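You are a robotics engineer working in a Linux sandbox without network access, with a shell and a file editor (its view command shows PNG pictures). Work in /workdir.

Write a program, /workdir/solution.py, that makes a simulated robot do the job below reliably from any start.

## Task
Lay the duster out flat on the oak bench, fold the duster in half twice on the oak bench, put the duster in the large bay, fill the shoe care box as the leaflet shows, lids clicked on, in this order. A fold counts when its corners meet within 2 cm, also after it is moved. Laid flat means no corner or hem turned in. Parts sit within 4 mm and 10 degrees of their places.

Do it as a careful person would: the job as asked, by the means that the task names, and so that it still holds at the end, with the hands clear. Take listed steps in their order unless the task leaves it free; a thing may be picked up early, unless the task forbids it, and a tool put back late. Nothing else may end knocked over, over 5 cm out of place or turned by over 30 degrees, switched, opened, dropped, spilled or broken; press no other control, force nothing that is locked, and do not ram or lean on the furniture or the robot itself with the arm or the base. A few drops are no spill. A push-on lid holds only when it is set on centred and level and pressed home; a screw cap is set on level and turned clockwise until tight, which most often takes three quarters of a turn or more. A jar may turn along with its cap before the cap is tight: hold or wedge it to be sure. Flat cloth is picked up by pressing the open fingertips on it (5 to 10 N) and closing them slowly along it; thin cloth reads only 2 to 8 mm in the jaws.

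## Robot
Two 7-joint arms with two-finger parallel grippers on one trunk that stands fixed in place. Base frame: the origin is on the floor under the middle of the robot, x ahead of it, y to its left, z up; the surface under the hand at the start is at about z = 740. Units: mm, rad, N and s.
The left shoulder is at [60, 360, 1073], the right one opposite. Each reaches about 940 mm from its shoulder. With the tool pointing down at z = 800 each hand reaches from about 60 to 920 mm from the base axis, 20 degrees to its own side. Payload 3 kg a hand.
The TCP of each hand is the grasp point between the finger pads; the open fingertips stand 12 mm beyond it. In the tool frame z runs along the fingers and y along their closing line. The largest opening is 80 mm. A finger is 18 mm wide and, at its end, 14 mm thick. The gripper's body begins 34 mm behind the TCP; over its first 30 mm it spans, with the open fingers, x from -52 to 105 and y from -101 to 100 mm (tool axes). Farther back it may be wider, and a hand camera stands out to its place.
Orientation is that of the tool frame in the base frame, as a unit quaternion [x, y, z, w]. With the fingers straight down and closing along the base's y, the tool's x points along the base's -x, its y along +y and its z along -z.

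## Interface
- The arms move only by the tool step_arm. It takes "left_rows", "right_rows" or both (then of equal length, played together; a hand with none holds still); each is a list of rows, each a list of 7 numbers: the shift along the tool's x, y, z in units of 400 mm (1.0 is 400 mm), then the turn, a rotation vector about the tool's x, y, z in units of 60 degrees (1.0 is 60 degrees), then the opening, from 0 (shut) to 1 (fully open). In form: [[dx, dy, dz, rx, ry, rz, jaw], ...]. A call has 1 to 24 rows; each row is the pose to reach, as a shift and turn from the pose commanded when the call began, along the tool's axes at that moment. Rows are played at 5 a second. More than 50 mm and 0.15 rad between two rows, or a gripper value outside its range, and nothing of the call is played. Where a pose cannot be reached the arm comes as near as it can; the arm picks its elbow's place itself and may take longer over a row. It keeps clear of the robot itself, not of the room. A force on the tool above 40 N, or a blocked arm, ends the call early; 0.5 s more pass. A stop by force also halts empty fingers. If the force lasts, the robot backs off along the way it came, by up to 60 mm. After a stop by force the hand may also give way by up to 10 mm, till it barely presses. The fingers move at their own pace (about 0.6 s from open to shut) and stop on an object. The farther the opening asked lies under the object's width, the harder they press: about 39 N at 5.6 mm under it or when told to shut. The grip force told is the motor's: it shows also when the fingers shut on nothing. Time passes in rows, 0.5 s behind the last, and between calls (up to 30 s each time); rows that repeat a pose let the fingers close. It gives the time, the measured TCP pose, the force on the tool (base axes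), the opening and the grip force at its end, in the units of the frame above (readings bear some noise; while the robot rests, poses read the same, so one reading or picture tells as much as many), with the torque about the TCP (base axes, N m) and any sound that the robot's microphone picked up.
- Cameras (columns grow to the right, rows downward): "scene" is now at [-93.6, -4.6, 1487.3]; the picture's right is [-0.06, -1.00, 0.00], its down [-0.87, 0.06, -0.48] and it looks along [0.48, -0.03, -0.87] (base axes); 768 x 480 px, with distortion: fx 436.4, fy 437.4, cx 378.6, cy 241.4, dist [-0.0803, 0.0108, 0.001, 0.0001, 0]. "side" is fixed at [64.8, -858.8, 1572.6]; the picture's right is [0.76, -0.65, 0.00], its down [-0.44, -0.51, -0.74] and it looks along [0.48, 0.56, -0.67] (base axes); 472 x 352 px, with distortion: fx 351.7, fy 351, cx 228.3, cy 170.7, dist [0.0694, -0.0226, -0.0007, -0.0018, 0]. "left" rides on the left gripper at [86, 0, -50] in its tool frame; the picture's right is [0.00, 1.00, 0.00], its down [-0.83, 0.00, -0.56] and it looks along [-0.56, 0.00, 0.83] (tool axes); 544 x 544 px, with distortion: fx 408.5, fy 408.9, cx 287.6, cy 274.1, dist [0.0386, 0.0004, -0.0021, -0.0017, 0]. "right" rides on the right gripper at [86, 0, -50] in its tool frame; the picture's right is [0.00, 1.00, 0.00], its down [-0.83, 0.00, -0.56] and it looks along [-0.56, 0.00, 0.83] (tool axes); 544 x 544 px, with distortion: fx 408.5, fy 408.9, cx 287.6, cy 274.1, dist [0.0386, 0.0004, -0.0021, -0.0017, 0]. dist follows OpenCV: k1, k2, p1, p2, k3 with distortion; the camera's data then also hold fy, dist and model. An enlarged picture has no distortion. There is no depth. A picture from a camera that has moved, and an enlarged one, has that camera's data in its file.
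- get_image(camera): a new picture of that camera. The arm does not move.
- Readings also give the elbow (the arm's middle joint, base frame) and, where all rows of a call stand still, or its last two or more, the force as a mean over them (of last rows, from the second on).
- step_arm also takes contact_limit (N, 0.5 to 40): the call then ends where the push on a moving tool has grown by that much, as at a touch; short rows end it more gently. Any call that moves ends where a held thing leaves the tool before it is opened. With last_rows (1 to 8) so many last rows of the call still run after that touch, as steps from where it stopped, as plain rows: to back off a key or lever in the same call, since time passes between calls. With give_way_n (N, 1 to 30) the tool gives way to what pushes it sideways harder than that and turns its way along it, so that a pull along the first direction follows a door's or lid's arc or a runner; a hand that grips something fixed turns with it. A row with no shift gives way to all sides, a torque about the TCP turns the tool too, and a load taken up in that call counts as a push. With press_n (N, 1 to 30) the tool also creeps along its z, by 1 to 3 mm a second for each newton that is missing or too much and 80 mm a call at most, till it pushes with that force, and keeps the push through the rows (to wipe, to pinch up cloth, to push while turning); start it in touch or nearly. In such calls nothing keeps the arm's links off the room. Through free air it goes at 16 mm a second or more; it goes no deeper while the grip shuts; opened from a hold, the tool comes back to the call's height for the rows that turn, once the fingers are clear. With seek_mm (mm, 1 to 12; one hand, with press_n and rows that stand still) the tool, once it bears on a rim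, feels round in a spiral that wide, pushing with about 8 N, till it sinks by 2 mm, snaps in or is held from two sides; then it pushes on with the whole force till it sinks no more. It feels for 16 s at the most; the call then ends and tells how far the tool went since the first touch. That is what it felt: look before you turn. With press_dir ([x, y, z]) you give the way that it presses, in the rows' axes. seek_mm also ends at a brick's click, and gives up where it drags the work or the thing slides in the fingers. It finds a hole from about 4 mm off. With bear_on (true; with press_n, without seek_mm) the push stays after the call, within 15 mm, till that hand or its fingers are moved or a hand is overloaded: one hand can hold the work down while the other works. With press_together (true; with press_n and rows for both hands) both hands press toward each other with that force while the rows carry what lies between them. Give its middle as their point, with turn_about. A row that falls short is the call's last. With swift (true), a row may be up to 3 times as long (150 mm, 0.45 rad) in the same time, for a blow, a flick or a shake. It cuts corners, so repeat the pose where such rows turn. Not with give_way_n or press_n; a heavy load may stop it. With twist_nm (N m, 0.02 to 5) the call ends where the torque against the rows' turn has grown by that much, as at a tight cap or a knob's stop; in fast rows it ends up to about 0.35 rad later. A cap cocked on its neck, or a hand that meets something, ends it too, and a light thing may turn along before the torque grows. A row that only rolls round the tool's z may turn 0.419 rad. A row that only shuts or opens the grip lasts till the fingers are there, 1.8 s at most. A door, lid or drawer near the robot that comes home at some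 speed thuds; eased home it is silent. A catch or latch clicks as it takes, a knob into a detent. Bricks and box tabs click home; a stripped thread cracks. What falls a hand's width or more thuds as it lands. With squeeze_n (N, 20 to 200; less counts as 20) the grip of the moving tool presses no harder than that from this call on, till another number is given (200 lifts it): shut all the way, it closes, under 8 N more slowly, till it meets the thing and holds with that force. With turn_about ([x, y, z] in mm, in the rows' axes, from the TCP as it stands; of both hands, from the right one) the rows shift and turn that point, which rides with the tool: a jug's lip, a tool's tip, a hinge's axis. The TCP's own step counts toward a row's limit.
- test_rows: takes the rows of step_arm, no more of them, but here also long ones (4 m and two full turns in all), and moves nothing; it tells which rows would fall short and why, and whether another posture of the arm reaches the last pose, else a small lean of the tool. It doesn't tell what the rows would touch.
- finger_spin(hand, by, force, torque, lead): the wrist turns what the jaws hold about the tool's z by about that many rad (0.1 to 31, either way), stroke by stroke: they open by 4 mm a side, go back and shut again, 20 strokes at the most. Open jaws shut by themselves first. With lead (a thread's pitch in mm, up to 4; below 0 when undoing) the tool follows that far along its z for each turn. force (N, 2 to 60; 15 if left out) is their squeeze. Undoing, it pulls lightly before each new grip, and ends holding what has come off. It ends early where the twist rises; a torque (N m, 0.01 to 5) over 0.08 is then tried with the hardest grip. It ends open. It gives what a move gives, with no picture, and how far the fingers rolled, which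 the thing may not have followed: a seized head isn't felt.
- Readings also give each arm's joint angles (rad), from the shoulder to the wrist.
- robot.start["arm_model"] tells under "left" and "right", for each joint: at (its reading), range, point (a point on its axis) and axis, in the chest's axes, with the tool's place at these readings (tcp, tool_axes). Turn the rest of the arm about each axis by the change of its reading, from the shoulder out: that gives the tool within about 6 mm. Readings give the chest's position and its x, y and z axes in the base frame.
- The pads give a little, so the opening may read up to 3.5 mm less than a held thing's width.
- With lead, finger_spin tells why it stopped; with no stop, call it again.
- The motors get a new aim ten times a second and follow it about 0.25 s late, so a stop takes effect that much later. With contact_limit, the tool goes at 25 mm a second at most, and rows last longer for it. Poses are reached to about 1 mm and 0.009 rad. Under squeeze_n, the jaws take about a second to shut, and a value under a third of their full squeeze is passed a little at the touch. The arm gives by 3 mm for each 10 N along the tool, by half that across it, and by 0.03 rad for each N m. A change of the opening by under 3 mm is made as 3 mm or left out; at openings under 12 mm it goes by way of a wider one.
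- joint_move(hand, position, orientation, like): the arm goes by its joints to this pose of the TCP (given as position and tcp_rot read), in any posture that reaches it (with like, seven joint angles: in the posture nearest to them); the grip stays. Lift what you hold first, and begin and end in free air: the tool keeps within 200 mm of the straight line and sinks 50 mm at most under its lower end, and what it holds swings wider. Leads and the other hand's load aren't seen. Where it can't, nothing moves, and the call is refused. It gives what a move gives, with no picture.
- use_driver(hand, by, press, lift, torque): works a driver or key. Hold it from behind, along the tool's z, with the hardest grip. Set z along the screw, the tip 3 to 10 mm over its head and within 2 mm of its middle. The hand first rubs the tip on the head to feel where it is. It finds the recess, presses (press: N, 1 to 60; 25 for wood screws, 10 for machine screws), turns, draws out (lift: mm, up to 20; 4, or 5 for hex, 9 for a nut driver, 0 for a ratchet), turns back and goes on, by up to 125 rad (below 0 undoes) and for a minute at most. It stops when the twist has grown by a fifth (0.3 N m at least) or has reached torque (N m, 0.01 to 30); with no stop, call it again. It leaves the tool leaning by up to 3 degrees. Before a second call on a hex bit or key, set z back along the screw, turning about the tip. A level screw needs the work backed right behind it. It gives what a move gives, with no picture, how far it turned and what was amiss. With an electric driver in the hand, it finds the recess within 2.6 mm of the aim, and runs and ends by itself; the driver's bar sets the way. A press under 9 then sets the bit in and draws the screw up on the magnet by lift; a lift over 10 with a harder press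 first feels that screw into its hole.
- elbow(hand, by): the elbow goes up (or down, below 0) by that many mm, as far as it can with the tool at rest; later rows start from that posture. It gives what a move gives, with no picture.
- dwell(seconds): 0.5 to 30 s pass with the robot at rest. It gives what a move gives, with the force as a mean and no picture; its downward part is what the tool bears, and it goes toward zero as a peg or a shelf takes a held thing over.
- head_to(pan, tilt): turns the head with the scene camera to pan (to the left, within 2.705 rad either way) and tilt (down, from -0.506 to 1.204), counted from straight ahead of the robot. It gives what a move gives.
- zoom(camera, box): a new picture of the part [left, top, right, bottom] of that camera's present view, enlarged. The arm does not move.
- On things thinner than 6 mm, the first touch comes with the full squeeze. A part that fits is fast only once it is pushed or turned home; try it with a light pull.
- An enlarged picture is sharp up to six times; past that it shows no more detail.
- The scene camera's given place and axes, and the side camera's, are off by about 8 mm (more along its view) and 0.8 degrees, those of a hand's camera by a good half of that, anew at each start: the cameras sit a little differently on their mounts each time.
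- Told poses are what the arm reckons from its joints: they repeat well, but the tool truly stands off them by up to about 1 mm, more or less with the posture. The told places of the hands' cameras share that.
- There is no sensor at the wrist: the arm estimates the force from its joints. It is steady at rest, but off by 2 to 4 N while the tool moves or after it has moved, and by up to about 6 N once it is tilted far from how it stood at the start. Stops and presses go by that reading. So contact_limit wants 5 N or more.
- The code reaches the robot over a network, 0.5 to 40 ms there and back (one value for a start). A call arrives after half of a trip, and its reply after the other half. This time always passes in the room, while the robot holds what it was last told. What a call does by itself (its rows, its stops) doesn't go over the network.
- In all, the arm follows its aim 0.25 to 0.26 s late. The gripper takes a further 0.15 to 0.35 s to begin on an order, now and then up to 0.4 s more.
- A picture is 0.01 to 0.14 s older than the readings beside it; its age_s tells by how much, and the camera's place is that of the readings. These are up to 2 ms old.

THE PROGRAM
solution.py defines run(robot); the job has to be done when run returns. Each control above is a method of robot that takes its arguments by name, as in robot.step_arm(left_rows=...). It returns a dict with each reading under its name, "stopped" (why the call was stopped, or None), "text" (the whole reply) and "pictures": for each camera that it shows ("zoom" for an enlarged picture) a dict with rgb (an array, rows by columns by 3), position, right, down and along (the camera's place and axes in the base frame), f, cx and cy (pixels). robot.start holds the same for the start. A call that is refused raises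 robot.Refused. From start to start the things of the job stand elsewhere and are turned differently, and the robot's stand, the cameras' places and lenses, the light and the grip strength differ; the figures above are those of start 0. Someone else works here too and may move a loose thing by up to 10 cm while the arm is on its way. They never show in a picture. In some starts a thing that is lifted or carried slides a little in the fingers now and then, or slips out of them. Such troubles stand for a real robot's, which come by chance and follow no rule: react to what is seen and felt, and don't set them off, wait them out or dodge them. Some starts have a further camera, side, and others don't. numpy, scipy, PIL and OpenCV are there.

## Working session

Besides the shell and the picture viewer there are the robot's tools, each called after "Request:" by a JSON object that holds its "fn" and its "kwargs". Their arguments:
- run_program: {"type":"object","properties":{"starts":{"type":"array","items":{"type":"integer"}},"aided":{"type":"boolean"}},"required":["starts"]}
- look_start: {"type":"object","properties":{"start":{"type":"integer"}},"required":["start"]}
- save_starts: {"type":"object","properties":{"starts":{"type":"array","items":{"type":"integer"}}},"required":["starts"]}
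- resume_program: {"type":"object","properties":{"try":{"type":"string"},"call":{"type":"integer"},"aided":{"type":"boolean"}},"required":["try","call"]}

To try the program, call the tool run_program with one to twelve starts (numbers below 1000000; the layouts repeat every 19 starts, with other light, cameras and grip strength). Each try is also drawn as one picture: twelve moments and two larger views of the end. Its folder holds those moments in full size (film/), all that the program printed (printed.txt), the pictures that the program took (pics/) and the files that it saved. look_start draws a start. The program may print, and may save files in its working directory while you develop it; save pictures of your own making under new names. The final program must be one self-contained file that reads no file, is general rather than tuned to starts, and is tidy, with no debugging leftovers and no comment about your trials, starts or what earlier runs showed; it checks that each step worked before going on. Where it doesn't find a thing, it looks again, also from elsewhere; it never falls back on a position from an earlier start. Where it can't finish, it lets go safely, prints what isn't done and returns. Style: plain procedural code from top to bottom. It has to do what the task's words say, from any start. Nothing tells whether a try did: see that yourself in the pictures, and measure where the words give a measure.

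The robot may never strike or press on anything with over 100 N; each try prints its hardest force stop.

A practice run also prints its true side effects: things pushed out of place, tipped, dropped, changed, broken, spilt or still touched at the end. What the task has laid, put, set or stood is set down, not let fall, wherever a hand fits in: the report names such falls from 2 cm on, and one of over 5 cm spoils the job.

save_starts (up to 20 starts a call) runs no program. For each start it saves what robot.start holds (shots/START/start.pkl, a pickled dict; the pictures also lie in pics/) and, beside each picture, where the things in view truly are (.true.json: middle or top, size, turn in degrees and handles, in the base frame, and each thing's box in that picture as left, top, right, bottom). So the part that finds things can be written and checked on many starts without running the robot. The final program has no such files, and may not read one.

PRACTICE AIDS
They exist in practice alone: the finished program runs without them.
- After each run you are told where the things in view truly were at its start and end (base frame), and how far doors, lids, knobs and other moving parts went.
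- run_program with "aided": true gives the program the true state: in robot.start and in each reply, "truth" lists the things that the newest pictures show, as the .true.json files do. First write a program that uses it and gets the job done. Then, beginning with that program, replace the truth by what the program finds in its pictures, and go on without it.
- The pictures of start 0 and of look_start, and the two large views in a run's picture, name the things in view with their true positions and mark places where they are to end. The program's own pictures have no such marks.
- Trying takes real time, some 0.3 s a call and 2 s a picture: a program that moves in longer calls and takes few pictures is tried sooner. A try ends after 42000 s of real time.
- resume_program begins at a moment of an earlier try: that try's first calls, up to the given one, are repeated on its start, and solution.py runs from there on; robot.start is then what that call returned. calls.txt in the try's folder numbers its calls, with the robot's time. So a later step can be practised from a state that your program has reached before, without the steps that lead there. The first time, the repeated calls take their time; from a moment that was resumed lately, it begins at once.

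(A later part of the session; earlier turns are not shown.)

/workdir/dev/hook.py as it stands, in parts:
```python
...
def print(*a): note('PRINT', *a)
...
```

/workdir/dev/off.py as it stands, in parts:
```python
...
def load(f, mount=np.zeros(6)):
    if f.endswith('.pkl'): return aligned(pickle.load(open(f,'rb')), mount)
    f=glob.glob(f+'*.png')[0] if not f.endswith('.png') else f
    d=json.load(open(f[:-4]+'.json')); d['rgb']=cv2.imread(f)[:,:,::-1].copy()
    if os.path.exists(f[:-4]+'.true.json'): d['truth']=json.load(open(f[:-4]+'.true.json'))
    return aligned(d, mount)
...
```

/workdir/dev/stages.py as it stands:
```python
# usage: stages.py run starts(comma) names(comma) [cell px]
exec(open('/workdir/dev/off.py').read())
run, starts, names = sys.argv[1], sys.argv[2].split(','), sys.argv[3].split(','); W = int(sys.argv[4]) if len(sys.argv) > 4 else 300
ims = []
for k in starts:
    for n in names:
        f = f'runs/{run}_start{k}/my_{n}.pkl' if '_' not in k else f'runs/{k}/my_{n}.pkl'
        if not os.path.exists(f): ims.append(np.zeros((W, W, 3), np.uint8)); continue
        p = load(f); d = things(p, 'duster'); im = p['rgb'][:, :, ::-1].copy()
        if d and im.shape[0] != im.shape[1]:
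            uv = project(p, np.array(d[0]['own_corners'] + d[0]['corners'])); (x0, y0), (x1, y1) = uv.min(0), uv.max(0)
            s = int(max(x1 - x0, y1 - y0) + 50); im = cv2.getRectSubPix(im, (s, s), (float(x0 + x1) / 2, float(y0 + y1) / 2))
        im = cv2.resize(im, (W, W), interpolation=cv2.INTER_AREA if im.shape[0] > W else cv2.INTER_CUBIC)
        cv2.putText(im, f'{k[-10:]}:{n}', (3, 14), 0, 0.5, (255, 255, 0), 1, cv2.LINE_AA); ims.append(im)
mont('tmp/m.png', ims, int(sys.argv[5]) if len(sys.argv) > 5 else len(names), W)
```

Request:
{"fn": "run_program", "kwargs": {"starts": [0,1,2,3,5,6,9,11,15], "aided": true}}

```text
start 0: the program ran to its end; ended at 142 s after 76 calls; force stops 0; side effects: none; picture: runs/025_start0/film.png
truly, at the start (base frame, mm): duster middle [439.0, -38.0, 758.0], its own corners [[504.0, -127.0, 757.0], [449.0, -74.0, 741.0], [364.0, -21.0, 741.0], [402.0, -136.0, 746.0]], 27% lying open; oak bench top [645.0, -62.0, 740.0], turned -90.0 degrees; large bay top [488.0, -406.0, 748.0], turned -96.0 degrees; shoe care box middle [550.0, -412.0, 758.0], turned -96.0 degrees; polish tin middle [471.0, 247.0, 755.0], turned -94.0 degrees; polish tin middle [482.0, 397.0, 755.0], turned -94.0 degrees; polish tin middle [476.0, 322.0, 755.0], turned -94.0 degrees; polish dauber middle [692.0, 326.0, 790.0], turned -94.0 degrees; polish dauber middle [697.0, 386.0, 790.0], turned -94.0 degrees; shining brush middle [631.0, 270.0, 763.0], turned -94.0 degrees; polish lid middle [561.0, 316.0, 750.0], turned -94.0 degrees; polish lid middle [555.0, 241.0, 750.0], turned -94.0 degrees; polish lid middle [567.0, 390.0, 750.0], turned -94.0 degrees; polish tray middle [576.0, 315.0, 756.0], turned -94.0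 degrees; shoe care leaflet middle [775.0, -62.0, 873.0], turned -90.0 degrees
truly, at the end (base frame, mm): duster middle [484.0, -397.0, 759.0], its own corners [[394.0, -428.0, 760.0], [415.0, -358.0, 761.0], [448.0, -253.0, 753.0], [481.0, -395.0, 749.0]], 31% lying open; oak bench top [645.0, -62.0, 740.0], turned -90.0 degrees; large bay top [488.0, -406.0, 748.0], turned -96.0 degrees; shoe care box middle [550.0, -412.0, 758.0], turned -96.0 degrees; polish tin middle [471.0, 247.0, 755.0], turned -94.0 degrees; polish tin middle [482.0, 397.0, 755.0], turned -94.0 degrees; polish tin middle [476.0, 322.0, 755.0], turned -94.0 degrees; polish dauber middle [692.0, 326.0, 790.0], turned -94.0 degrees; polish dauber middle [697.0, 386.0, 790.0], turned -94.0 degrees; shining brush middle [631.0, 270.0, 763.0], turned -94.0 degrees; polish lid middle [561.0, 316.0, 750.0], turned -94.0 degrees; polish lid middle [555.0, 241.0, 750.0], turned -94.0 degrees; polish lid middle [567.0, 390.0, 750.0], turned -94.0 degrees; polish tray middle [576.0, 315.0, 756.0], turned -94.0 degrees; yellow t-shirt middle [742.0, 549.0, 772.0], its own corners (two of the hem, then the upper outer ends) [[821.0, 553.0, 741.0], [749.0, 545.0, 741.0], [693.0, 648.0, 741.0], [796.0, 472.0, 741.0]], the middle of its top edge [658.0, 572.0, 745.0], 20% lying open

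start 1: the program ran to its end; ended at 161 s after 83 calls; force stops 0; side effects: none; picture: runs/025_start1/film.png
truly, at the start (base frame, mm): duster middle [539.0, -138.0, 758.0], its own corners [[604.0, -227.0, 757.0], [549.0, -174.0, 741.0], [464.0, -121.0, 741.0], [502.0, -236.0, 746.0]], 27% lying open; oak bench top [745.0, -162.0, 740.0], turned -90.0 degrees; large bay top [546.0, -499.0, 748.0], turned -82.0 degrees; shoe care box middle [608.0, -490.0, 758.0], turned -82.0 degrees; polish tin middle [563.0, 116.0, 755.0], turned -91.0 degrees; polish tin middle [564.0, 266.0, 755.0], turned -91.0 degrees; polish tin middle [564.0, 191.0, 755.0], turned -91.0 degrees; polish dauber middle [779.0, 209.0, 790.0], turned -91.0 degrees; polish dauber middle [779.0, 269.0, 790.0], turned -91.0 degrees; shining brush middle [721.0, 149.0, 763.0], turned -91.0 degrees; polish lid middle [649.0, 190.0, 750.0], turned -91.0 degrees; polish lid middle [648.0, 115.0, 750.0], turned -91.0 degrees; polish lid middle [649.0, 265.0, 750.0], turned -91.0 degrees; polish tray middle [664.0, 190.0, 756.0], turned -91.0 degrees
truly, at the end (base frame, mm): duster middle [560.0, -505.0, 761.0], its own corners [[484.0, -460.0, 757.0], [533.0, -400.0, 757.0], [467.0, -506.0, 755.0], [534.0, -470.0, 779.0]], 26% lying open; oak bench top [745.0, -162.0, 740.0], turned -90.0 degrees; large bay top [546.0, -499.0, 748.0], turned -82.0 degrees; shoe care box middle [608.0, -490.0, 758.0], turned -82.0 degrees; polish tin middle [563.0, 116.0, 755.0], turned -91.0 degrees; polish tin middle [564.0, 266.0, 755.0], turned -91.0 degrees; polish tin middle [564.0, 191.0, 755.0], turned -91.0 degrees; polish dauber middle [779.0, 209.0, 790.0], turned -91.0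 degrees; polish dauber middle [779.0, 269.0, 790.0], turned -91.0 degrees; shining brush middle [721.0, 149.0, 763.0], turned -91.0 degrees; polish lid middle [649.0, 190.0, 750.0], turned -91.0 degrees; polish lid middle [648.0, 115.0, 750.0], turned -91.0 degrees; polish lid middle [649.0, 265.0, 750.0], turned -91.0 degrees; polish tray middle [664.0, 190.0, 756.0], turned -91.0 degrees; yellow t-shirt middle [842.0, 449.0, 772.0], its own corners (two of the hem, then the upper outer ends) [[921.0, 453.0, 741.0], [849.0, 445.0, 741.0], [793.0, 548.0, 741.0], [897.0, 372.0, 741.0]], the middle of its top edge [758.0, 472.0, 745.0], 20% lying open

start 2: the program ran to its end; ended at 123 s after 64 calls; force stops 0; side effects: none; picture: runs/025_start2/film.png
truly, at the start (base frame, mm): duster middle [539.0, 62.0, 758.0], its own corners [[604.0, -27.0, 757.0], [549.0, 26.0, 741.0], [464.0, 79.0, 741.0], [502.0, -36.0, 746.0]], 27% lying open; oak bench top [745.0, 38.0, 740.0], turned -90.0 degrees; large bay top [617.0, -260.0, 748.0], turned -98.0 degrees; shoe care box middle [679.0, -268.0, 758.0], turned -98.0 degrees; polish tin middle [560.0, 293.0, 755.0], turned -90.0 degrees; polish tin middle [560.0, 443.0, 755.0], turned -90.0 degrees; polish tin middle [560.0, 368.0, 755.0], turned -90.0 degrees; polish dauber middle [775.0, 388.0, 790.0], turned -90.0 degrees; polish dauber middle [775.0, 448.0, 790.0], turned -90.0 degrees; shining brush middle [718.0, 328.0, 763.0], turned -90.0 degrees; polish lid middle [645.0, 368.0, 750.0], turned -90.0 degrees; polish lid middle [645.0, 293.0, 750.0], turned -90.0 degrees; polish lid middle [645.0, 443.0, 750.0], turned -90.0 degrees; shoe care leaflet middle [875.0, 38.0, 873.0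], turned -90.0 degrees
truly, at the end (base frame, mm): duster middle [602.0, -267.0, 758.0], its own corners [[690.0, -200.0, 749.0], [658.0, -185.0, 749.0], [661.0, -209.0, 749.0], [668.0, -224.0, 752.0]], 26% lying open; oak bench top [745.0, 38.0, 740.0], turned -90.0 degrees; large bay top [617.0, -260.0, 748.0], turned -98.0 degrees; shoe care box middle [679.0, -268.0, 758.0], turned -98.0 degrees; polish tin middle [560.0, 293.0, 755.0], turned -90.0 degrees; polish tin middle [560.0, 443.0, 755.0], turned -90.0 degrees; polish tin middle [560.0, 368.0, 755.0], turned -90.0 degrees; polish dauber middle [775.0, 388.0, 790.0], turned -90.0 degrees; polish dauber middle [775.0, 448.0, 790.0], turned -90.0 degrees; shining brush middle [718.0, 328.0, 763.0], turned -90.0 degrees; polish lid middle [645.0, 368.0, 750.0], turned -90.0 degrees; polish lid middle [645.0, 293.0, 750.0], turned -90.0 degrees; polish lid middle [645.0, 443.0, 750.0], turned -90.0 degrees; polish tray middle [660.0, 368.0, 756.0], turned -90.0 degrees; yellow t-shirt middle [842.0, 649.0, 772.0], its own corners (two of the hem, then the upper outer ends) [[921.0, 653.0, 741.0], [849.0, 645.0, 741.0], [793.0, 748.0, 741.0], [896.0, 572.0, 741.0]], the middle of its top edge [758.0, 672.0, 745.0], 20% lying open

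start 3: the program ran to its end; ended at 61 s after 29 calls; force stops 0; side effects: none; picture: runs/025_start3/film.png
truly, at the start (base frame, mm): duster middle [539.0, -38.0, 758.0], its own corners [[604.0, -127.0, 757.0], [549.0, -74.0, 741.0], [464.0, -21.0, 741.0], [502.0, -136.0, 746.0]], 27% lying open; oak bench top [745.0, -62.0, 740.0], turned -90.0 degrees; large bay top [568.0, -354.0, 748.0], turned -105.0 degrees; shoe care box middle [629.0, -370.0, 758.0], turned -105.0 degrees; polish tin middle [574.0, 218.0, 755.0], turned -91.0 degrees; polish tin middle [576.0, 368.0, 755.0], turned -91.0 degrees; polish tin middle [575.0, 293.0, 755.0], turned -91.0 degrees; polish dauber middle [790.0, 310.0, 790.0], turned -91.0 degrees; polish dauber middle [791.0, 370.0, 790.0], turned -91.0 degrees; shining brush middle [733.0, 251.0, 763.0], turned -91.0 degrees; polish lid middle [660.0, 292.0, 750.0], turned -91.0 degrees; polish lid middle [659.0, 217.0, 750.0], turned -91.0 degrees; polish lid middle [661.0, 367.0, 750.0], turned -91.0 degrees; polish tray middle [675.0, 292.0, 756.0], turned -91.0 degrees; shoe care leaflet middle [875.0, -62.0, 873.0], turned -90.0 degrees
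truly, at the end (base frame, mm): duster middle [498.0, -119.0, 748.0], its own corners [[508.0, -41.0, 742.0], [325.0, -61.0, 743.0], [395.0, -207.0, 741.0], [667.0, -160.0, 741.0]], 48% lying open; oak bench top [745.0, -62.0, 740.0], turned -90.0 degrees; large bay top [568.0, -354.0, 748.0], turned -105.0 degrees; shoe care box middle [629.0, -370.0, 758.0], turned -105.0 degrees; polish tin middle [574.0, 218.0, 755.0], turned -91.0 degrees; polish tin middle [576.0, 368.0, 755.0], turned -91.0 degrees; polish tin middle [575.0, 293.0, 755.0], turned -91.0 degrees; polish dauber middle [790.0, 310.0, 790.0], turned -91.0 degrees; polish dauber middle [791.0, 370.0, 790.0], turned -91.0 degrees; shining brush middle [733.0, 251.0, 763.0], turned -91.0 degrees; polish lid middle [660.0, 292.0, 750.0], turned -91.0 degrees; polish lid middle [659.0, 217.0, 750.0], turned -91.0 degrees; polish lid middle [661.0, 367.0, 750.0], turned -91.0 degrees; polish tray middle [675.0, 292.0, 756.0], turned -91.0 degrees; yellow t-shirt middle [842.0, 549.0, 772.0], its own corners (two of the hem, then the upper outer ends) [[921.0, 553.0, 741.0], [849.0, 545.0, 741.0], [793.0, 648.0, 741.0], [896.0, 472.0, 741.0]], the middle of its top edge [758.0, 572.0, 745.0], 20% lying open; shoe care leaflet middle [875.0, -62.0, 873.0], turned -90.0 degrees
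solution.py:731: RuntimeWarning: invalid value encountered in divide
  def flat(v): v = at(v, 0); return v / np.linalg.norm(v)

start 5: the program ran to its end; ended at 157 s after 75 calls; force stops 0; side effects: none; picture: runs/025_start5/film.png
truly, at the start (base frame, mm): duster middle [489.0, 62.0, 758.0], its own corners [[554.0, -27.0, 757.0], [499.0, 26.0, 741.0], [414.0, 79.0, 741.0], [452.0, -36.0, 746.0]], 27% lying open; oak bench top [695.0, 38.0, 740.0], turned -90.0 degrees; large bay top [540.0, -303.0, 748.0], turned -97.0 degrees; shoe care box middle [602.0, -311.0, 758.0], turned -97.0 degrees; polish tin middle [507.0, 316.0, 755.0], turned -95.0 degrees; polish tin middle [520.0, 466.0, 755.0], turned -95.0 degrees; polish tin middle [513.0, 391.0, 755.0], turned -95.0 degrees; polish dauber middle [729.0, 392.0, 790.0], turned -95.0 degrees; polish dauber middle [734.0, 452.0, 790.0], turned -95.0 degrees; shining brush middle [667.0, 338.0, 763.0], turned -95.0 degrees; polish lid middle [598.0, 384.0, 750.0], turned -95.0 degrees; polish lid middle [591.0, 309.0, 750.0], turned -95.0 degrees; polish lid middle [605.0, 458.0, 750.0], turned -95.0 degrees; polish tray middle [613.0, 382.0, 756.0], turned -95.0 degrees; shoe care leaflet middle [825.0, 38.0, 873.0], turned -90.0 degrees
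truly, at the end (base frame, mm): duster middle [505.0, -335.0, 762.0], its own corners [[573.0, -277.0, 755.0], [551.0, -274.0, 749.0], [534.0, -262.0, 749.0], [562.0, -292.0, 753.0]], 19% lying open; oak bench top [695.0, 38.0, 740.0], turned -90.0 degrees; large bay top [540.0, -303.0, 748.0], turned -97.0 degrees; shoe care box middle [602.0, -311.0, 758.0], turned -97.0 degrees; polish tin middle [507.0, 316.0, 755.0], turned -95.0 degrees; polish tin middle [520.0, 466.0, 755.0], turned -95.0 degrees; polish tin middle [513.0, 391.0, 755.0], turned -95.0 degrees; polish dauber middle [729.0, 392.0, 790.0], turned -95.0 degrees; polish dauber middle [734.0, 452.0, 790.0], turned -95.0 degrees; shining brush middle [667.0, 338.0, 763.0], turned -95.0 degrees; polish lid middle [598.0, 384.0, 750.0], turned -95.0 degrees; polish lid middle [591.0, 309.0, 750.0], turned -95.0 degrees; polish lid middle [605.0, 458.0, 750.0], turned -95.0 degrees; polish tray middle [613.0, 382.0, 756.0], turned -95.0 degrees; yellow t-shirt middle [792.0, 649.0, 772.0], its own corners (two of the hem, then the upper outer ends) [[871.0, 653.0, 741.0], [799.0, 645.0, 741.0], [743.0, 748.0, 741.0], [846.0, 572.0, 741.0]], the middle of its top edge [708.0, 672.0, 745.0], 20% lying open

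start 6: the program ran to its end; ended at 145 s after 73 calls; force stops 0; side effects: none; picture: runs/025_start6/film.png
truly, at the start (base frame, mm): duster middle [439.0, 12.0, 758.0], its own corners [[504.0, -77.0, 757.0], [449.0, -24.0, 741.0], [364.0, 29.0, 741.0], [402.0, -86.0, 746.0]], 27% lying open; oak bench top [645.0, -12.0, 740.0], turned -90.0 degrees; large bay top [481.0, -314.0, 748.0], turned -121.0 degrees; shoe care box middle [535.0, -346.0, 758.0], turned -121.0 degrees; polish tin middle [474.0, 269.0, 755.0], turned -90.0 degrees; polish tin middle [473.0, 419.0, 755.0], turned -90.0 degrees; polish tin middle [473.0, 344.0, 755.0], turned -90.0 degrees; polish dauber middle [688.0, 366.0, 790.0], turned -90.0 degrees; polish dauber middle [688.0, 426.0, 790.0], turned -90.0 degrees; shining brush middle [632.0, 305.0, 763.0], turned -90.0 degrees; polish lid middle [558.0, 344.0, 750.0], turned -90.0 degrees; polish lid middle [559.0, 269.0, 750.0], turned -90.0 degrees; polish lid middle [558.0, 419.0, 750.0], turned -90.0 degrees; polish tray middle [573.0, 345.0, 756.0], turned -90.0 degrees; shoe care leaflet middle [775.0, -12.0, 873.0], turned -90.0 degrees
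truly, at the end (base frame, mm): duster middle [441.0, -328.0, 764.0], its own corners [[507.0, -309.0, 757.0], [501.0, -289.0, 749.0], [495.0, -291.0, 749.0], [508.0, -341.0, 756.0]], 17% lying open; oak bench top [645.0, -12.0, 740.0], turned -90.0 degrees; large bay top [481.0, -314.0, 748.0], turned -121.0 degrees; shoe care box middle [535.0, -346.0, 758.0], turned -121.0 degrees; polish tin middle [474.0, 269.0, 755.0], turned -90.0 degrees; polish tin middle [473.0, 419.0, 755.0], turned -90.0 degrees; polish tin middle [473.0, 344.0, 755.0], turned -90.0 degrees; polish dauber middle [688.0, 366.0, 790.0], turned -90.0 degrees; polish dauber middle [688.0, 426.0, 790.0], turned -90.0 degrees; shining brush middle [632.0, 305.0, 763.0], turned -90.0 degrees; polish lid middle [558.0, 344.0, 750.0], turned -90.0 degrees; polish lid middle [559.0, 269.0, 750.0], turned -90.0 degrees; polish lid middle [558.0, 419.0, 750.0], turned -90.0 degrees; polish tray middle [573.0, 345.0, 756.0], turned -90.0 degrees; yellow t-shirt middle [742.0, 599.0, 772.0], its own corners (two of the hem, then the upper outer ends) [[821.0, 603.0, 741.0], [749.0, 595.0, 741.0], [693.0, 698.0, 741.0], [796.0, 522.0, 741.0]], the middle of its top edge [658.0, 622.0, 745.0], 20% lying open

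start 9: the program ran to its end; ended at 158 s after 75 calls; force stops 0; side effects: none; picture: runs/025_start9/film.png
truly, at the start (base frame, mm): duster middle [489.0, 62.0, 758.0], its own corners [[554.0, -27.0, 757.0], [499.0, 26.0, 741.0], [414.0, 79.0, 741.0], [452.0, -36.0, 746.0]], 27% lying open; oak bench top [695.0, 38.0, 740.0], turned -90.0 degrees; large bay top [555.0, -264.0, 748.0], turned -121.0 degrees; shoe care box middle [609.0, -296.0, 758.0], turned -121.0 degrees; polish tin middle [538.0, 334.0, 755.0], turned -93.0 degrees; polish tin middle [546.0, 484.0, 755.0], turned -93.0 degrees; polish tin middle [542.0, 409.0, 755.0], turned -93.0 degrees; polish dauber middle [758.0, 418.0, 790.0], turned -93.0 degrees; polish dauber middle [761.0, 478.0, 790.0], turned -93.0 degrees; shining brush middle [698.0, 361.0, 763.0], turned -93.0 degrees; polish lid middle [627.0, 405.0, 750.0], turned -93.0 degrees; polish lid middle [623.0, 330.0, 750.0], turned -93.0 degrees; polish lid middle [631.0, 480.0, 750.0], turned -93.0 degrees; polish tray middle [642.0, 404.0, 756.0], turned -93.0 degrees; shoe care leaflet middle [835.0, 43.0, 873.0], turned -90.0 degrees
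truly, at the end (base frame, mm): duster middle [531.0, -269.0, 759.0], its own corners [[437.0, -301.0, 749.0], [457.0, -303.0, 749.0], [459.0, -295.0, 751.0], [452.0, -264.0, 760.0]], 27% lying open; oak bench top [695.0, 38.0, 740.0], turned -90.0 degrees; large bay top [555.0, -264.0, 748.0], turned -121.0 degrees; shoe care box middle [609.0, -296.0, 758.0], turned -121.0 degrees; polish tin middle [538.0, 334.0, 755.0], turned -93.0 degrees; polish tin middle [546.0, 484.0, 755.0], turned -93.0 degrees; polish tin middle [542.0, 409.0, 755.0], turned -93.0 degrees; polish dauber middle [758.0, 418.0, 790.0], turned -93.0 degrees; polish dauber middle [761.0, 478.0, 790.0], turned -93.0 degrees; shining brush middle [698.0, 361.0, 763.0], turned -93.0 degrees; polish lid middle [627.0, 405.0, 750.0], turned -93.0 degrees; polish lid middle [623.0, 330.0, 750.0], turned -93.0 degrees; polish lid middle [631.0, 480.0, 750.0], turned -93.0 degrees; polish tray middle [642.0, 404.0, 756.0], turned -93.0 degrees; yellow t-shirt middle [792.0, 649.0, 772.0], its own corners (two of the hem, then the upper outer ends) [[871.0, 653.0, 741.0], [799.0, 645.0, 741.0], [743.0, 748.0, 741.0], [846.0, 572.0, 741.0]], the middle of its top edge [708.0, 672.0, 745.0], 20% lying open

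start 11: the program ran to its end; ended at 166 s after 83 calls; force stops 0; side effects: none; picture: runs/025_start11/film.png
truly, at the start (base frame, mm): duster middle [439.0, -88.0, 758.0], its own corners [[504.0, -177.0, 757.0], [449.0, -124.0, 741.0], [364.0, -71.0, 741.0], [402.0, -186.0, 746.0]], 27% lying open; oak bench top [645.0, -112.0, 740.0], turned -90.0 degrees; large bay top [478.0, -354.0, 748.0], turned -117.0 degrees; shoe care box middle [534.0, -382.0, 758.0], turned -117.0 degrees; polish tin middle [478.0, 170.0, 755.0], turned -87.0 degrees; polish tin middle [470.0, 319.0, 755.0], turned -87.0 degrees; polish tin middle [474.0, 245.0, 755.0], turned -87.0 degrees; polish dauber middle [688.0, 276.0, 790.0], turned -87.0 degrees; polish dauber middle [685.0, 336.0, 790.0], turned -87.0 degrees; shining brush middle [634.0, 213.0, 763.0], turned -87.0 degrees; polish lid middle [559.0, 249.0, 750.0], turned -87.0 degrees; polish lid middle [563.0, 174.0, 750.0], turned -87.0 degrees; polish lid middle [555.0, 324.0, 750.0], turned -87.0 degrees; polish tray middle [574.0, 250.0, 756.0], turned -87.0 degrees; shoe care leaflet middle [775.0, -112.0, 873.0], turned -90.0 degrees
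truly, at the end (base frame, mm): duster middle [502.0, -330.0, 762.0], its own corners [[498.0, -259.0, 778.0], [542.0, -242.0, 750.0], [379.0, -389.0, 763.0], [379.0, -390.0, 749.0]], 31% lying open; oak bench top [645.0, -112.0, 740.0], turned -90.0 degrees; large bay top [478.0, -354.0, 748.0], turned -117.0 degrees; shoe care box middle [534.0, -382.0, 758.0], turned -117.0 degrees; polish tin middle [478.0, 170.0, 755.0], turned -87.0 degrees; polish tin middle [470.0, 319.0, 755.0], turned -87.0 degrees; polish tin middle [474.0, 245.0, 755.0], turned -87.0 degrees; polish dauber middle [688.0, 276.0, 790.0], turned -87.0 degrees; polish dauber middle [685.0, 336.0, 790.0], turned -87.0 degrees; shining brush middle [634.0, 213.0, 763.0], turned -87.0 degrees; polish lid middle [559.0, 249.0, 750.0], turned -87.0 degrees; polish lid middle [563.0, 174.0, 750.0], turned -87.0 degrees; polish lid middle [555.0, 324.0, 750.0], turned -87.0 degrees; polish tray middle [574.0, 250.0, 756.0], turned -87.0 degrees; yellow t-shirt middle [742.0, 499.0, 772.0], its own corners (two of the hem, then the upper outer ends) [[821.0, 503.0, 741.0], [749.0, 495.0, 741.0], [693.0, 598.0, 741.0], [797.0, 422.0, 741.0]], the middle of its top edge [658.0, 522.0, 745.0], 20% lying open; shoe care leaflet middle [775.0, -112.0, 873.0], turned -90.0 degrees

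start 15: the program ran to its end; ended at 135 s after 65 calls; force stops 0; side effects: none; picture: runs/025_start15/film.png
truly, at the start (base frame, mm): duster middle [589.0, 12.0, 758.0], its own corners [[654.0, -77.0, 757.0], [599.0, -23.0, 741.0], [514.0, 29.0, 741.0], [552.0, -86.0, 746.0]], 27% lying open; oak bench top [795.0, -12.0, 740.0], turned -90.0 degrees; large bay top [605.0, -251.0, 748.0], turned -112.0 degrees; shoe care box middle [664.0, -274.0, 758.0], turned -112.0 degrees; polish tin middle [608.0, 295.0, 755.0], turned -98.0 degrees; polish tin middle [629.0, 443.0, 755.0], turned -98.0 degrees; polish tin middle [619.0, 369.0, 755.0], turned -98.0 degrees; polish dauber middle [835.0, 359.0, 790.0], turned -98.0 degrees; polish dauber middle [843.0, 418.0, 790.0], turned -98.0 degrees; shining brush middle [770.0, 307.0, 763.0], turned -98.0 degrees; polish lid middle [703.0, 357.0, 750.0], turned -98.0 degrees; polish lid middle [692.0, 283.0, 750.0], turned -98.0 degrees; polish lid middle [713.0, 431.0, 750.0], turned -98.0 degrees; polish tray middle [718.0, 355.0, 756.0], turned -98.0 degrees
truly, at the end (base frame, mm): duster middle [580.0, -261.0, 758.0], its own corners [[497.0, -287.0, 757.0], [505.0, -290.0, 754.0], [512.0, -303.0, 749.0], [503.0, -279.0, 771.0]], 25% lying open; oak bench top [795.0, -12.0, 740.0], turned -90.0 degrees; large bay top [605.0, -251.0, 748.0], turned -112.0 degrees; shoe care box middle [664.0, -274.0, 758.0], turned -112.0 degrees; polish tin middle [608.0, 295.0, 755.0], turned -98.0 degrees; polish tin middle [629.0, 443.0, 755.0], turned -98.0 degrees; polish tin middle [619.0, 369.0, 755.0], turned -98.0 degrees; polish dauber middle [835.0, 359.0, 790.0], turned -98.0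 degrees; polish dauber middle [843.0, 418.0, 790.0], turned -98.0 degrees; shining brush middle [770.0, 307.0, 763.0], turned -98.0 degrees; polish lid middle [703.0, 357.0, 750.0], turned -98.0 degrees; polish lid middle [692.0, 283.0, 750.0], turned -98.0 degrees; polish lid middle [713.0, 431.0, 750.0], turned -98.0 degrees; polish tray middle [718.0, 355.0, 756.0], turned -98.0 degrees; yellow t-shirt middle [892.0, 599.0, 772.0], its own corners (two of the hem, then the upper outer ends) [[971.0, 604.0, 741.0], [899.0, 595.0, 741.0], [843.0, 698.0, 741.0], [946.0, 522.0, 741.0]], the middle of its top edge [808.0, 622.0, 745.0], 20% lying open
```

```bash
cd /workdir; for k in 0 1 2 3 5 6 9 11 15; do echo "== $k"; grep -E "VARIANT|ERR|END [a-z]+ xy|DRAG|CLOTH [bc] |TEXT|free|Error" runs/025_start$k/log.txt | sed 's/\.0\+\b//g; s/^[0-9]*|[0-9]* //' | cut -c1-190; done; python3 dev/stages.py 025 0,2,5,6,9,15 b,f,g,i,j,m 230
```

```text
== 0
VARIANT -100 spine 0
CLOTH b [[573,111,741],[281,105,741],[274,-133,746],[564,-113,741]] 0.88 755
CLOTH c [[549,141,741],[269,157,741],[293,-134,746],[582,-97,741]] 0.97 762
  TEXT left hand out of reach, approached as far as the arm can: row 2 (row 2: joint 1 at its end (1 is at the shoulder); short by 19 mm and 0.105 rad)
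  TEXT left hand out of reach, approached as far as the arm can: row 1 (row 1: joint 1 at its end (1 is at the shoulder); short by 24 mm and 0.105 rad)
free False {'left': [[147, -13, 780]], 'right': [[-98, -38, 762]]} held {'left': '[10.1,-7.5,-16.7]', 'right': '[-17.1,-0.20,-14]'}
  TEXT left hand out of reach, approached as far as the arm can: row 4 (row 4: joint 1 at its end (1 is at the shoulder); short by 40 mm and 0.017 rad)
ERR1 [[-100,-34,24],[-10,-3,22]]
ERR1 [[-100,-34,24],[-10,-3,22]]
DRAG [[0,4,-7],[-1,1,0],[0,0,0],[-2,-2,-1]]
free True {'right': [[-96, -70, 741], [22, -50, 741]]} held {'right': '[46.6,24.6,-41.5]'}
ERR2 xy 123 3d 123 [[38,23,43],[87,17,16],[122,15,0],[0,0,0]]
ERR2 xy 123 3d 123 [[38,25,42],[87,17,16],[122,15,0],[0,0,0]]
  TEXT stopped in row 12 (right hand): the held thing left the tool; the commanded pose is now the measured one
DRAG [[-25,8,-2],[-5,11,0],[0,8,0],[-1,0,0]]
END spine xy 183 3d 183 [[42,-83,11],[-30,-70,12],[-138,-48,4],[0,0,0]] [[-91,-32,12],[35,-71,7],[62,96,19],[-56,147,5]]
== 1
VARIANT 10 spine 1
CLOTH b [[704,4,743],[424,59,741],[375,-233,746],[663,-249,741]] 0.96 763
CLOTH c [[665,38,741],[374,18,741],[394,-274,747],[669,-231,741]] 0.98 755
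free True {'left': [[-114, 9, 741]], 'right': [[178, -9, 741]]} held {'left': '[-12.8,0.80,-14.4]', 'right': '[4.1,-2,-23.7]'}
ERR1 [[13,-15,0],[-20,20,4]]
ERR1 [[29,-15,0],[-22,21,4]]
DRAG [[-3,0,0],[-1,1,0],[-29,0,0],[-23,21,2]]
  TEXT left hand out of reach, approached as far as the arm can: row 13 (row 13: the arm would meet the other arm; short by 10 mm and 0 rad)
free True {'left': [[-9, 111, 754], [-53, 52, 741]]} held {'left': '[18.9,42.4,-55.6]'}
ERR2 xy 77 3d 78 [[-30,-42,3],[-45,8,-6],[-51,-58,-14],[0,0,0]]
ERR2 xy 78 3d 80 [[-15,-47,-5],[-45,9,-8],[-55,-56,-16],[0,0,0]]
DRAG [[2,9,-5],[3,0,0],[1,4,-3],[-1,7,5]]
END spine xy 125 3d 125 [[-43,23,2],[-96,80,2],[0,0,0],[-26,71,24]] [[-56,46,9],[-56,-69,10],[71,-68,15],[89,69,20]]
== 2
VARIANT 70 spine 0
CLOTH b [[677,181,743],[384,186,741],[374,-107,746],[664,-97,741]] 1 752
free True {'left': [[113, -22, 741]], 'right': [[-178, 2, 741]]} held {'left': '[13.7,1.1,-12]', 'right': '[-0.70,-1,-9.7]'}
ERR1 [[16,-9,4],[-3,15,2]]
ERR1 [[16,-9,4],[-3,15,2]]
DRAG [[-21,14,22],[-31,4,1],[4,1,0],[4,1,0]]
free True {'right': [[-13, -73, 753], [16, -60, 749]]} held {'right': '[0.80,-5.9,0]'}
ERR2 xy 32 3d 33 [[26,-4,12],[30,12,-8],[25,15,-7],[0,0,0]]
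ERR2 xy 32 3d 33 [[26,-4,12],[30,12,-8],[25,15,-7],[0,0,0]]
DRAG [[-7,-8,-4],[-1,-3,-2],[-1,-3,-1],[-2,-2,0]]
END spine xy 40 3d 40 [[0,0,0],[-10,-34,0],[13,-27,0],[27,-18,3]] [[-70,-88,9],[58,-76,7],[63,68,1],[-82,42,2]]
== 3
VARIANT -100 centre 1
CLOTH b [[677,94,746],[466,38,741],[377,-155,746],[666,-130,741]] 0.82 764
  TEXT stopped in row 13 (left hand): the held thing left the tool; the commanded pose is now the measured one
CLOTH c [[508,-41,742],[325,-61,743],[395,-207,741],[667,-160,741]] 0.48 772
ValueError: Found zero norm quaternions in `quat`.
== 5
VARIANT 10 centre 0
CLOTH b [[625,167,764],[356,196,741],[324,-97,747],[614,-93,741]] 0.94 768
CLOTH c [[614,191,741],[323,163,741],[345,-128,748],[637,-90,743]] 0.99 754
free True {'left': [[109, -21, 741]], 'right': [[-182, 9, 741]]} held {'left': '[5,-1.2,-11.7]', 'right': '[-10,-9.3,-10.5]'}
ERR1 [[15,-4,4],[6,11,3]]
ERR1 [[15,-4,4],[6,11,3]]
DRAG [[-24,18,13],[-27,6,0],[6,-5,0],[6,-4,-2]]
free True {'right': [[-10, -74, 755], [18, -53, 750]]} held {'right': '[0.60,-4.8,-4.7]'}
ERR2 xy 34 3d 35 [[22,0,9],[25,15,-6],[24,24,-8],[0,0,0]]
ERR2 xy 34 3d 35 [[22,0,9],[25,15,-6],[24,24,-8],[0,0,0]]
  TEXT stopped in row 19 (right hand): the held thing left the tool; the commanded pose is now the measured one
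DRAG [[0,3,-2],[0,4,0],[-1,4,0],[1,3,0]]
END centre xy 42 3d 42 [[-15,16,6],[0,0,0],[6,-20,0],[2,21,4]] [[-90,9,25],[-78,-85,12],[44,-83,5],[29,30,7]]
== 6
VARIANT 70 centre 1
CLOTH b [[576,186,748],[283,183,741],[281,-111,747],[569,-92,741]] 1 754
free True {'left': [[110, -19, 741]], 'right': [[-181, 9, 741]]} held {'left': '[10.3,0.30,-13.8]', 'right': '[-19.3,-0.60,-0.30]'}
ERR1 [[9,-2,9],[6,9,3]]
ERR1 [[11,-1,5],[7,6,1]]
DRAG [[-22,6,8],[-25,13,0],[6,0,0],[7,1,1]]
free True {'right': [[-13, -82, 751], [10, -63, 748]]} held {'right': '[2.2,-6.4,-6.1]'}
ERR2 xy 29 3d 29 [[15,-1,9],[15,17,-5],[20,21,-3],[0,0,0]]
ERR2 xy 30 3d 30 [[17,-1,5],[18,17,-4],[20,22,-1],[0,0,0]]
DRAG [[-4,3,1],[-4,3,0],[-4,4,0],[-4,5,1]]
END centre xy 52 3d 53 [[-1,21,8],[0,0,0],[6,0,0],[6,52,7]] [[-80,-78,50],[45,-82,16],[2,35,23],[-92,7,16]]
== 9
VARIANT -100 corners 0
CLOTH b [[642,137,742],[369,200,741],[325,-91,746],[616,-91,741]] 0.89 761
CLOTH c [[605,201,741],[315,164,741],[349,-125,748],[626,-69,741]] 0.99 756
free True {'left': [[154, 4, 741]], 'right': [[-139, -13, 741]]} held {'left': '[7.1,-0.20,-3.6]', 'right': '[-11.2,-1.2,-11.2]'}
ERR1 [[20,-11,8],[7,21,0]]
ERR1 [[20,-11,8],[7,21,0]]
DRAG [[-19,-3,18],[-33,-2,0],[3,2,0],[1,0,0]]
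free True {'right': [[-10, -75, 757], [16, -58, 745]]} held {'right': '[2.6,-14.8,-0.30]'}
ERR2 xy 32 3d 34 [[27,3,13],[13,25,-8],[21,24,-11],[0,0,0]]
ERR2 xy 32 3d 34 [[27,3,13],[13,25,-8],[21,24,-11],[0,0,0]]
DRAG [[-33,44,-14],[-17,25,4],[-25,26,1],[-23,25,6]]
END corners xy 40 3d 41 [[0,0,0],[-19,7,0],[-23,0,2],[-24,-32,11]] [[-82,-92,1],[55,-90,5],[52,54,9],[-98,38,30]]
== 11
VARIANT 10 corners 1
CLOTH b [[599,72,760],[323,112,741],[279,-179,746],[571,-189,741]] 0.96 764
CLOTH c [[582,89,741],[292,93,741],[285,-201,746],[576,-182,741]] 0.99 754
free True {'left': [[-143, 8, 741]], 'right': [[149, 20, 741]]} held {'left': '[-12.5,0.10,-14.5]', 'right': '[-3.6,0.50,-7.5]'}
ERR1 [[13,-12,0],[-2,17,2]]
ERR1 [[23,-10,0],[-1,14,1]]
DRAG [[3,-1,0],[4,-1,0],[-34,-4,0],[-21,2,10]]
free True {'left': [[-22, 107, 750], [2, 65, 741]]} held {'left': '[1.2,16.8,-8.1]'}
ERR2 xy 48 3d 49 [[21,-21,-7],[21,-23,-9],[24,-42,-9],[0,0,0]]
ERR2 xy 48 3d 49 [[29,-20,-9],[25,-21,-9],[24,-42,-9],[0,0,0]]
DRAG [[3,-4,2],[-8,-2,0],[-29,-32,7],[-29,-36,4]]
END corners xy 220 3d 220 [[-154,-88,29],[-201,-90,1],[0,-1,14],[0,0,0]] [[-90,-57,13],[-14,-78,16],[114,139,13],[5,128,2]]
== 15
VARIANT 70 corners 0
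CLOTH b [[724,187,743],[432,193,741],[423,-100,747],[715,-91,741]] 0.99 751
  TEXT left hand out of reach, approached as far as the arm can: row 22 (row 22: the arm is stretched; short by 7 mm and 0.035 rad)
free True {'left': [[115, -22, 741]], 'right': [[-177, 1, 741]]} held {'left': '[11.9,-0.10,-13.5]', 'right': '[-0.90,-0.30,-8.9]'}
ERR1 [[16,-5,6],[0,16,2]]
ERR1 [[16,-5,6],[0,16,2]]
DRAG [[-24,18,5],[-29,8,0],[5,2,0],[5,2,0]]
free True {'right': [[-19, -79, 753], [15, -57, 744]]} held {'right': '[0.60,-2.5,-7.3]'}
ERR2 xy 40 3d 41 [[31,-5,9],[20,14,-4],[34,22,-7],[0,0,0]]
ERR2 xy 40 3d 41 [[31,-5,9],[20,14,-4],[34,22,-7],[0,0,0]]
DRAG [[-42,40,-13],[-29,24,6],[-28,25,11],[-18,29,17]]
END corners xy 26 3d 34 [[8,-21,8],[1,-15,5],[0,0,0],[-1,-26,22]] [[-87,-74,9],[34,-99,19],[59,47,14],[-97,46,26]]
```

View /workdir/tmp/m.png

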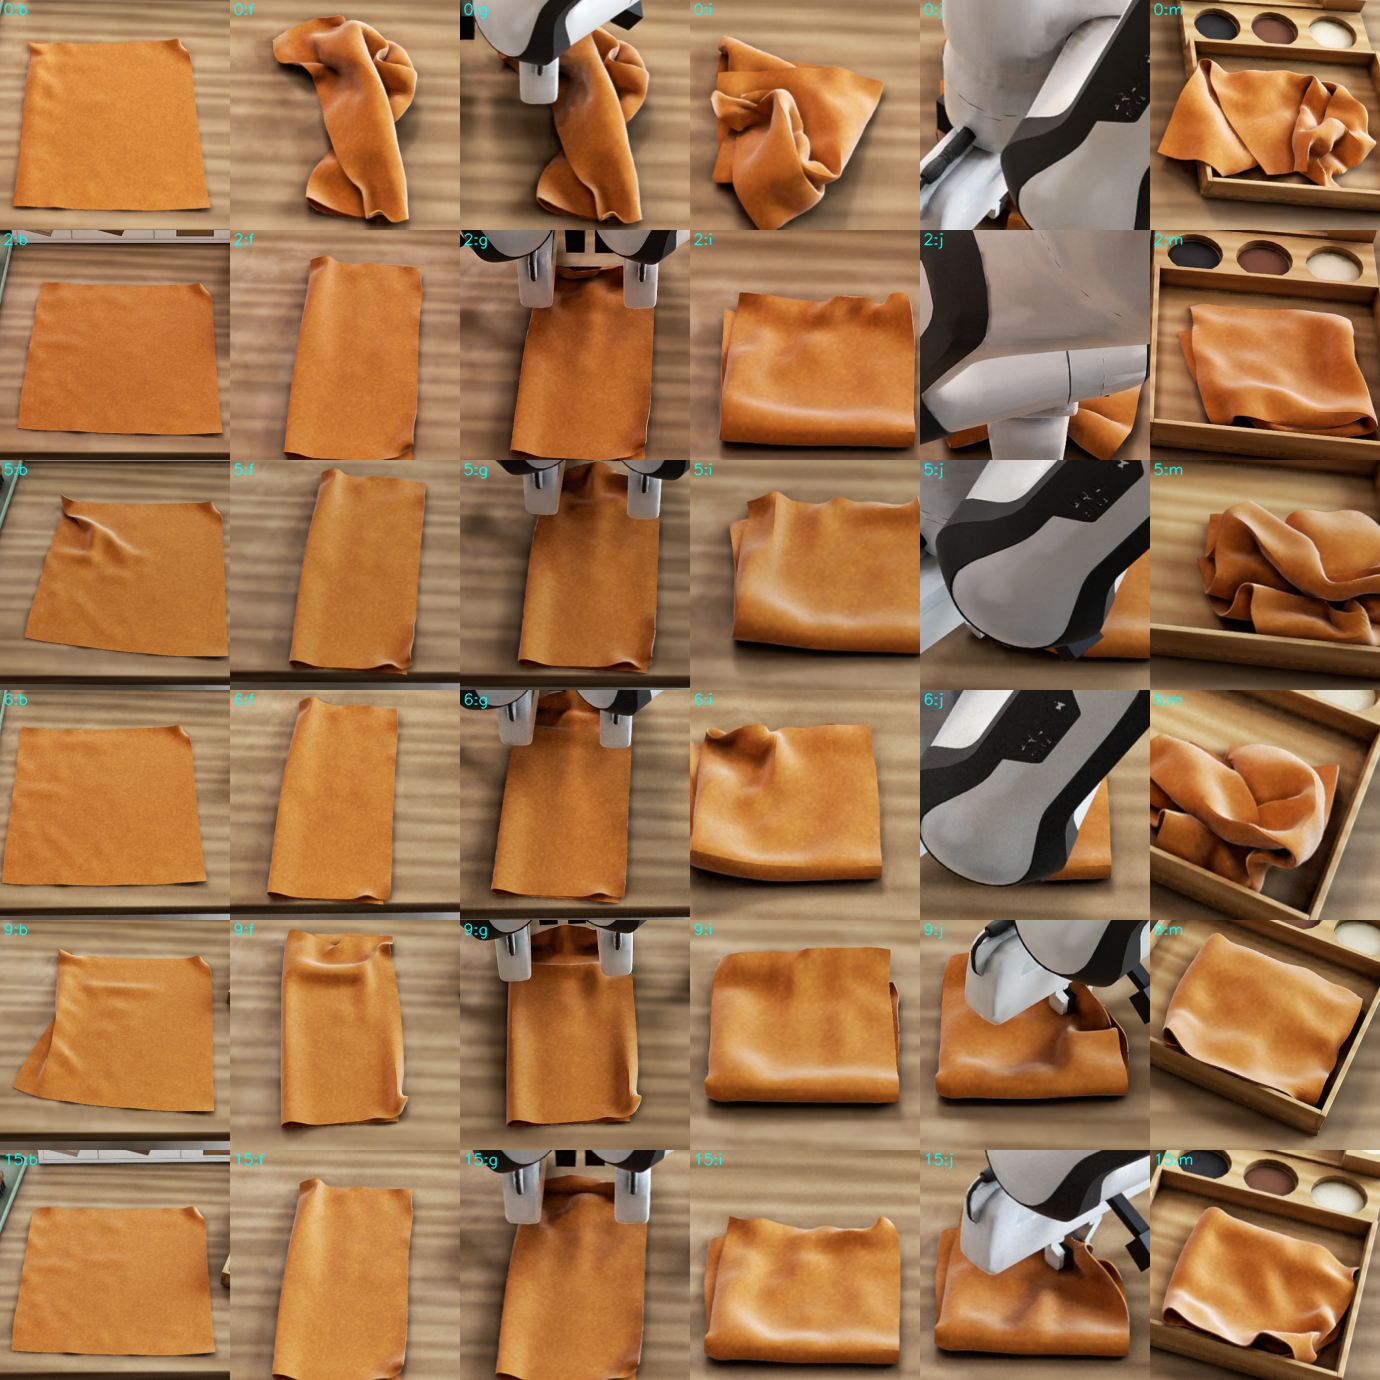

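```bash
cd /workdir
python3 - <<'E'
import pickle
s=pickle.load(open('shots/0/start.pkl','rb'))
m=s['arm_model']['left']; print({k:(v if k!='joints' else None) for k,v in m.items()} if isinstance(m,dict) else m)
for j in (m['joints'] if isinstance(m,dict) and 'joints' in m else []): print(j)
print([k for k in s])
E
sed -n 30,42p runs/025_start0/calls.txt | cut -c1-200; python3 dev/stages.py 025 2,6,15 dL,dR,hL,hR,j1,m1 240
```

```text
{'at': [0.29915, 0.00663, 0.07679, 2.02179, -0.0007, 1.11317, 0.37594], 'range': [[-2.86234, 2.86234], [-1.72788, 1.72788], [-2.86234, 2.86234], [0.10472, 3.03687], [-2.86234, 2.86234], [-0.57596, 3.12414], [-3.64774, 2.07694]], 'point': [[60.0, 360.0, 0.0], [60.0, 360.0, 0.0], [62.0, 359.4, 316.0], [138.7, 329.1, 315.5], [493.1, 189.2, 219.8], [493.1, 189.2, 219.8], [574.9, 156.9, 112.8]], 'axis': [[0.0, 0.0, -1.0], [0.2947, 0.9556, 0.0], [-0.0063, 0.0019, -1.0], [0.3671, 0.9302, -0.0005], [-0.8344, 0.3295, 0.4418], [0.3673, 0.9301, 0.0001], [0.0, 0.0, 1.0]], 'slides': [False, False, False, False, False, False, False], 'tcp': [574.9, 156.9, 12.8], 'tool_axes': [[-1.0, 0.0001, 0.0], [0.0001, 1.0, 0.0], [0.0, 0.0, -1.0]]}
['stopped', 'text', 'time', 'left_position', 'left_tcp_rot', 'left_contact_force', 'left_moment', 'left_opening', 'left_gripper_force', 'left_joint angles', 'left_elbow', 'right_position', 'right_tcp_rot', 'right_contact_force', 'right_moment', 'right_opening', 'right_gripper_force', 'right_joint angles', 'right_elbow', 'chest position', 'chest axes', 'head pan, tilt', 'pictures', 'arm_model']
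30 58.1 s step_arm
31 59.4 s step_arm
32 65.5 s step_arm
33 70.8 s step_arm
34 71.7 s step_arm
35 72.8 s step_arm
36 72.8 s zoom
37 73.6 s step_arm
38 73.6 s zoom
39 73.6 s get_image
40 73.6 s get_image
41 75.0 s step_arm
42 76.7 s step_arm
```

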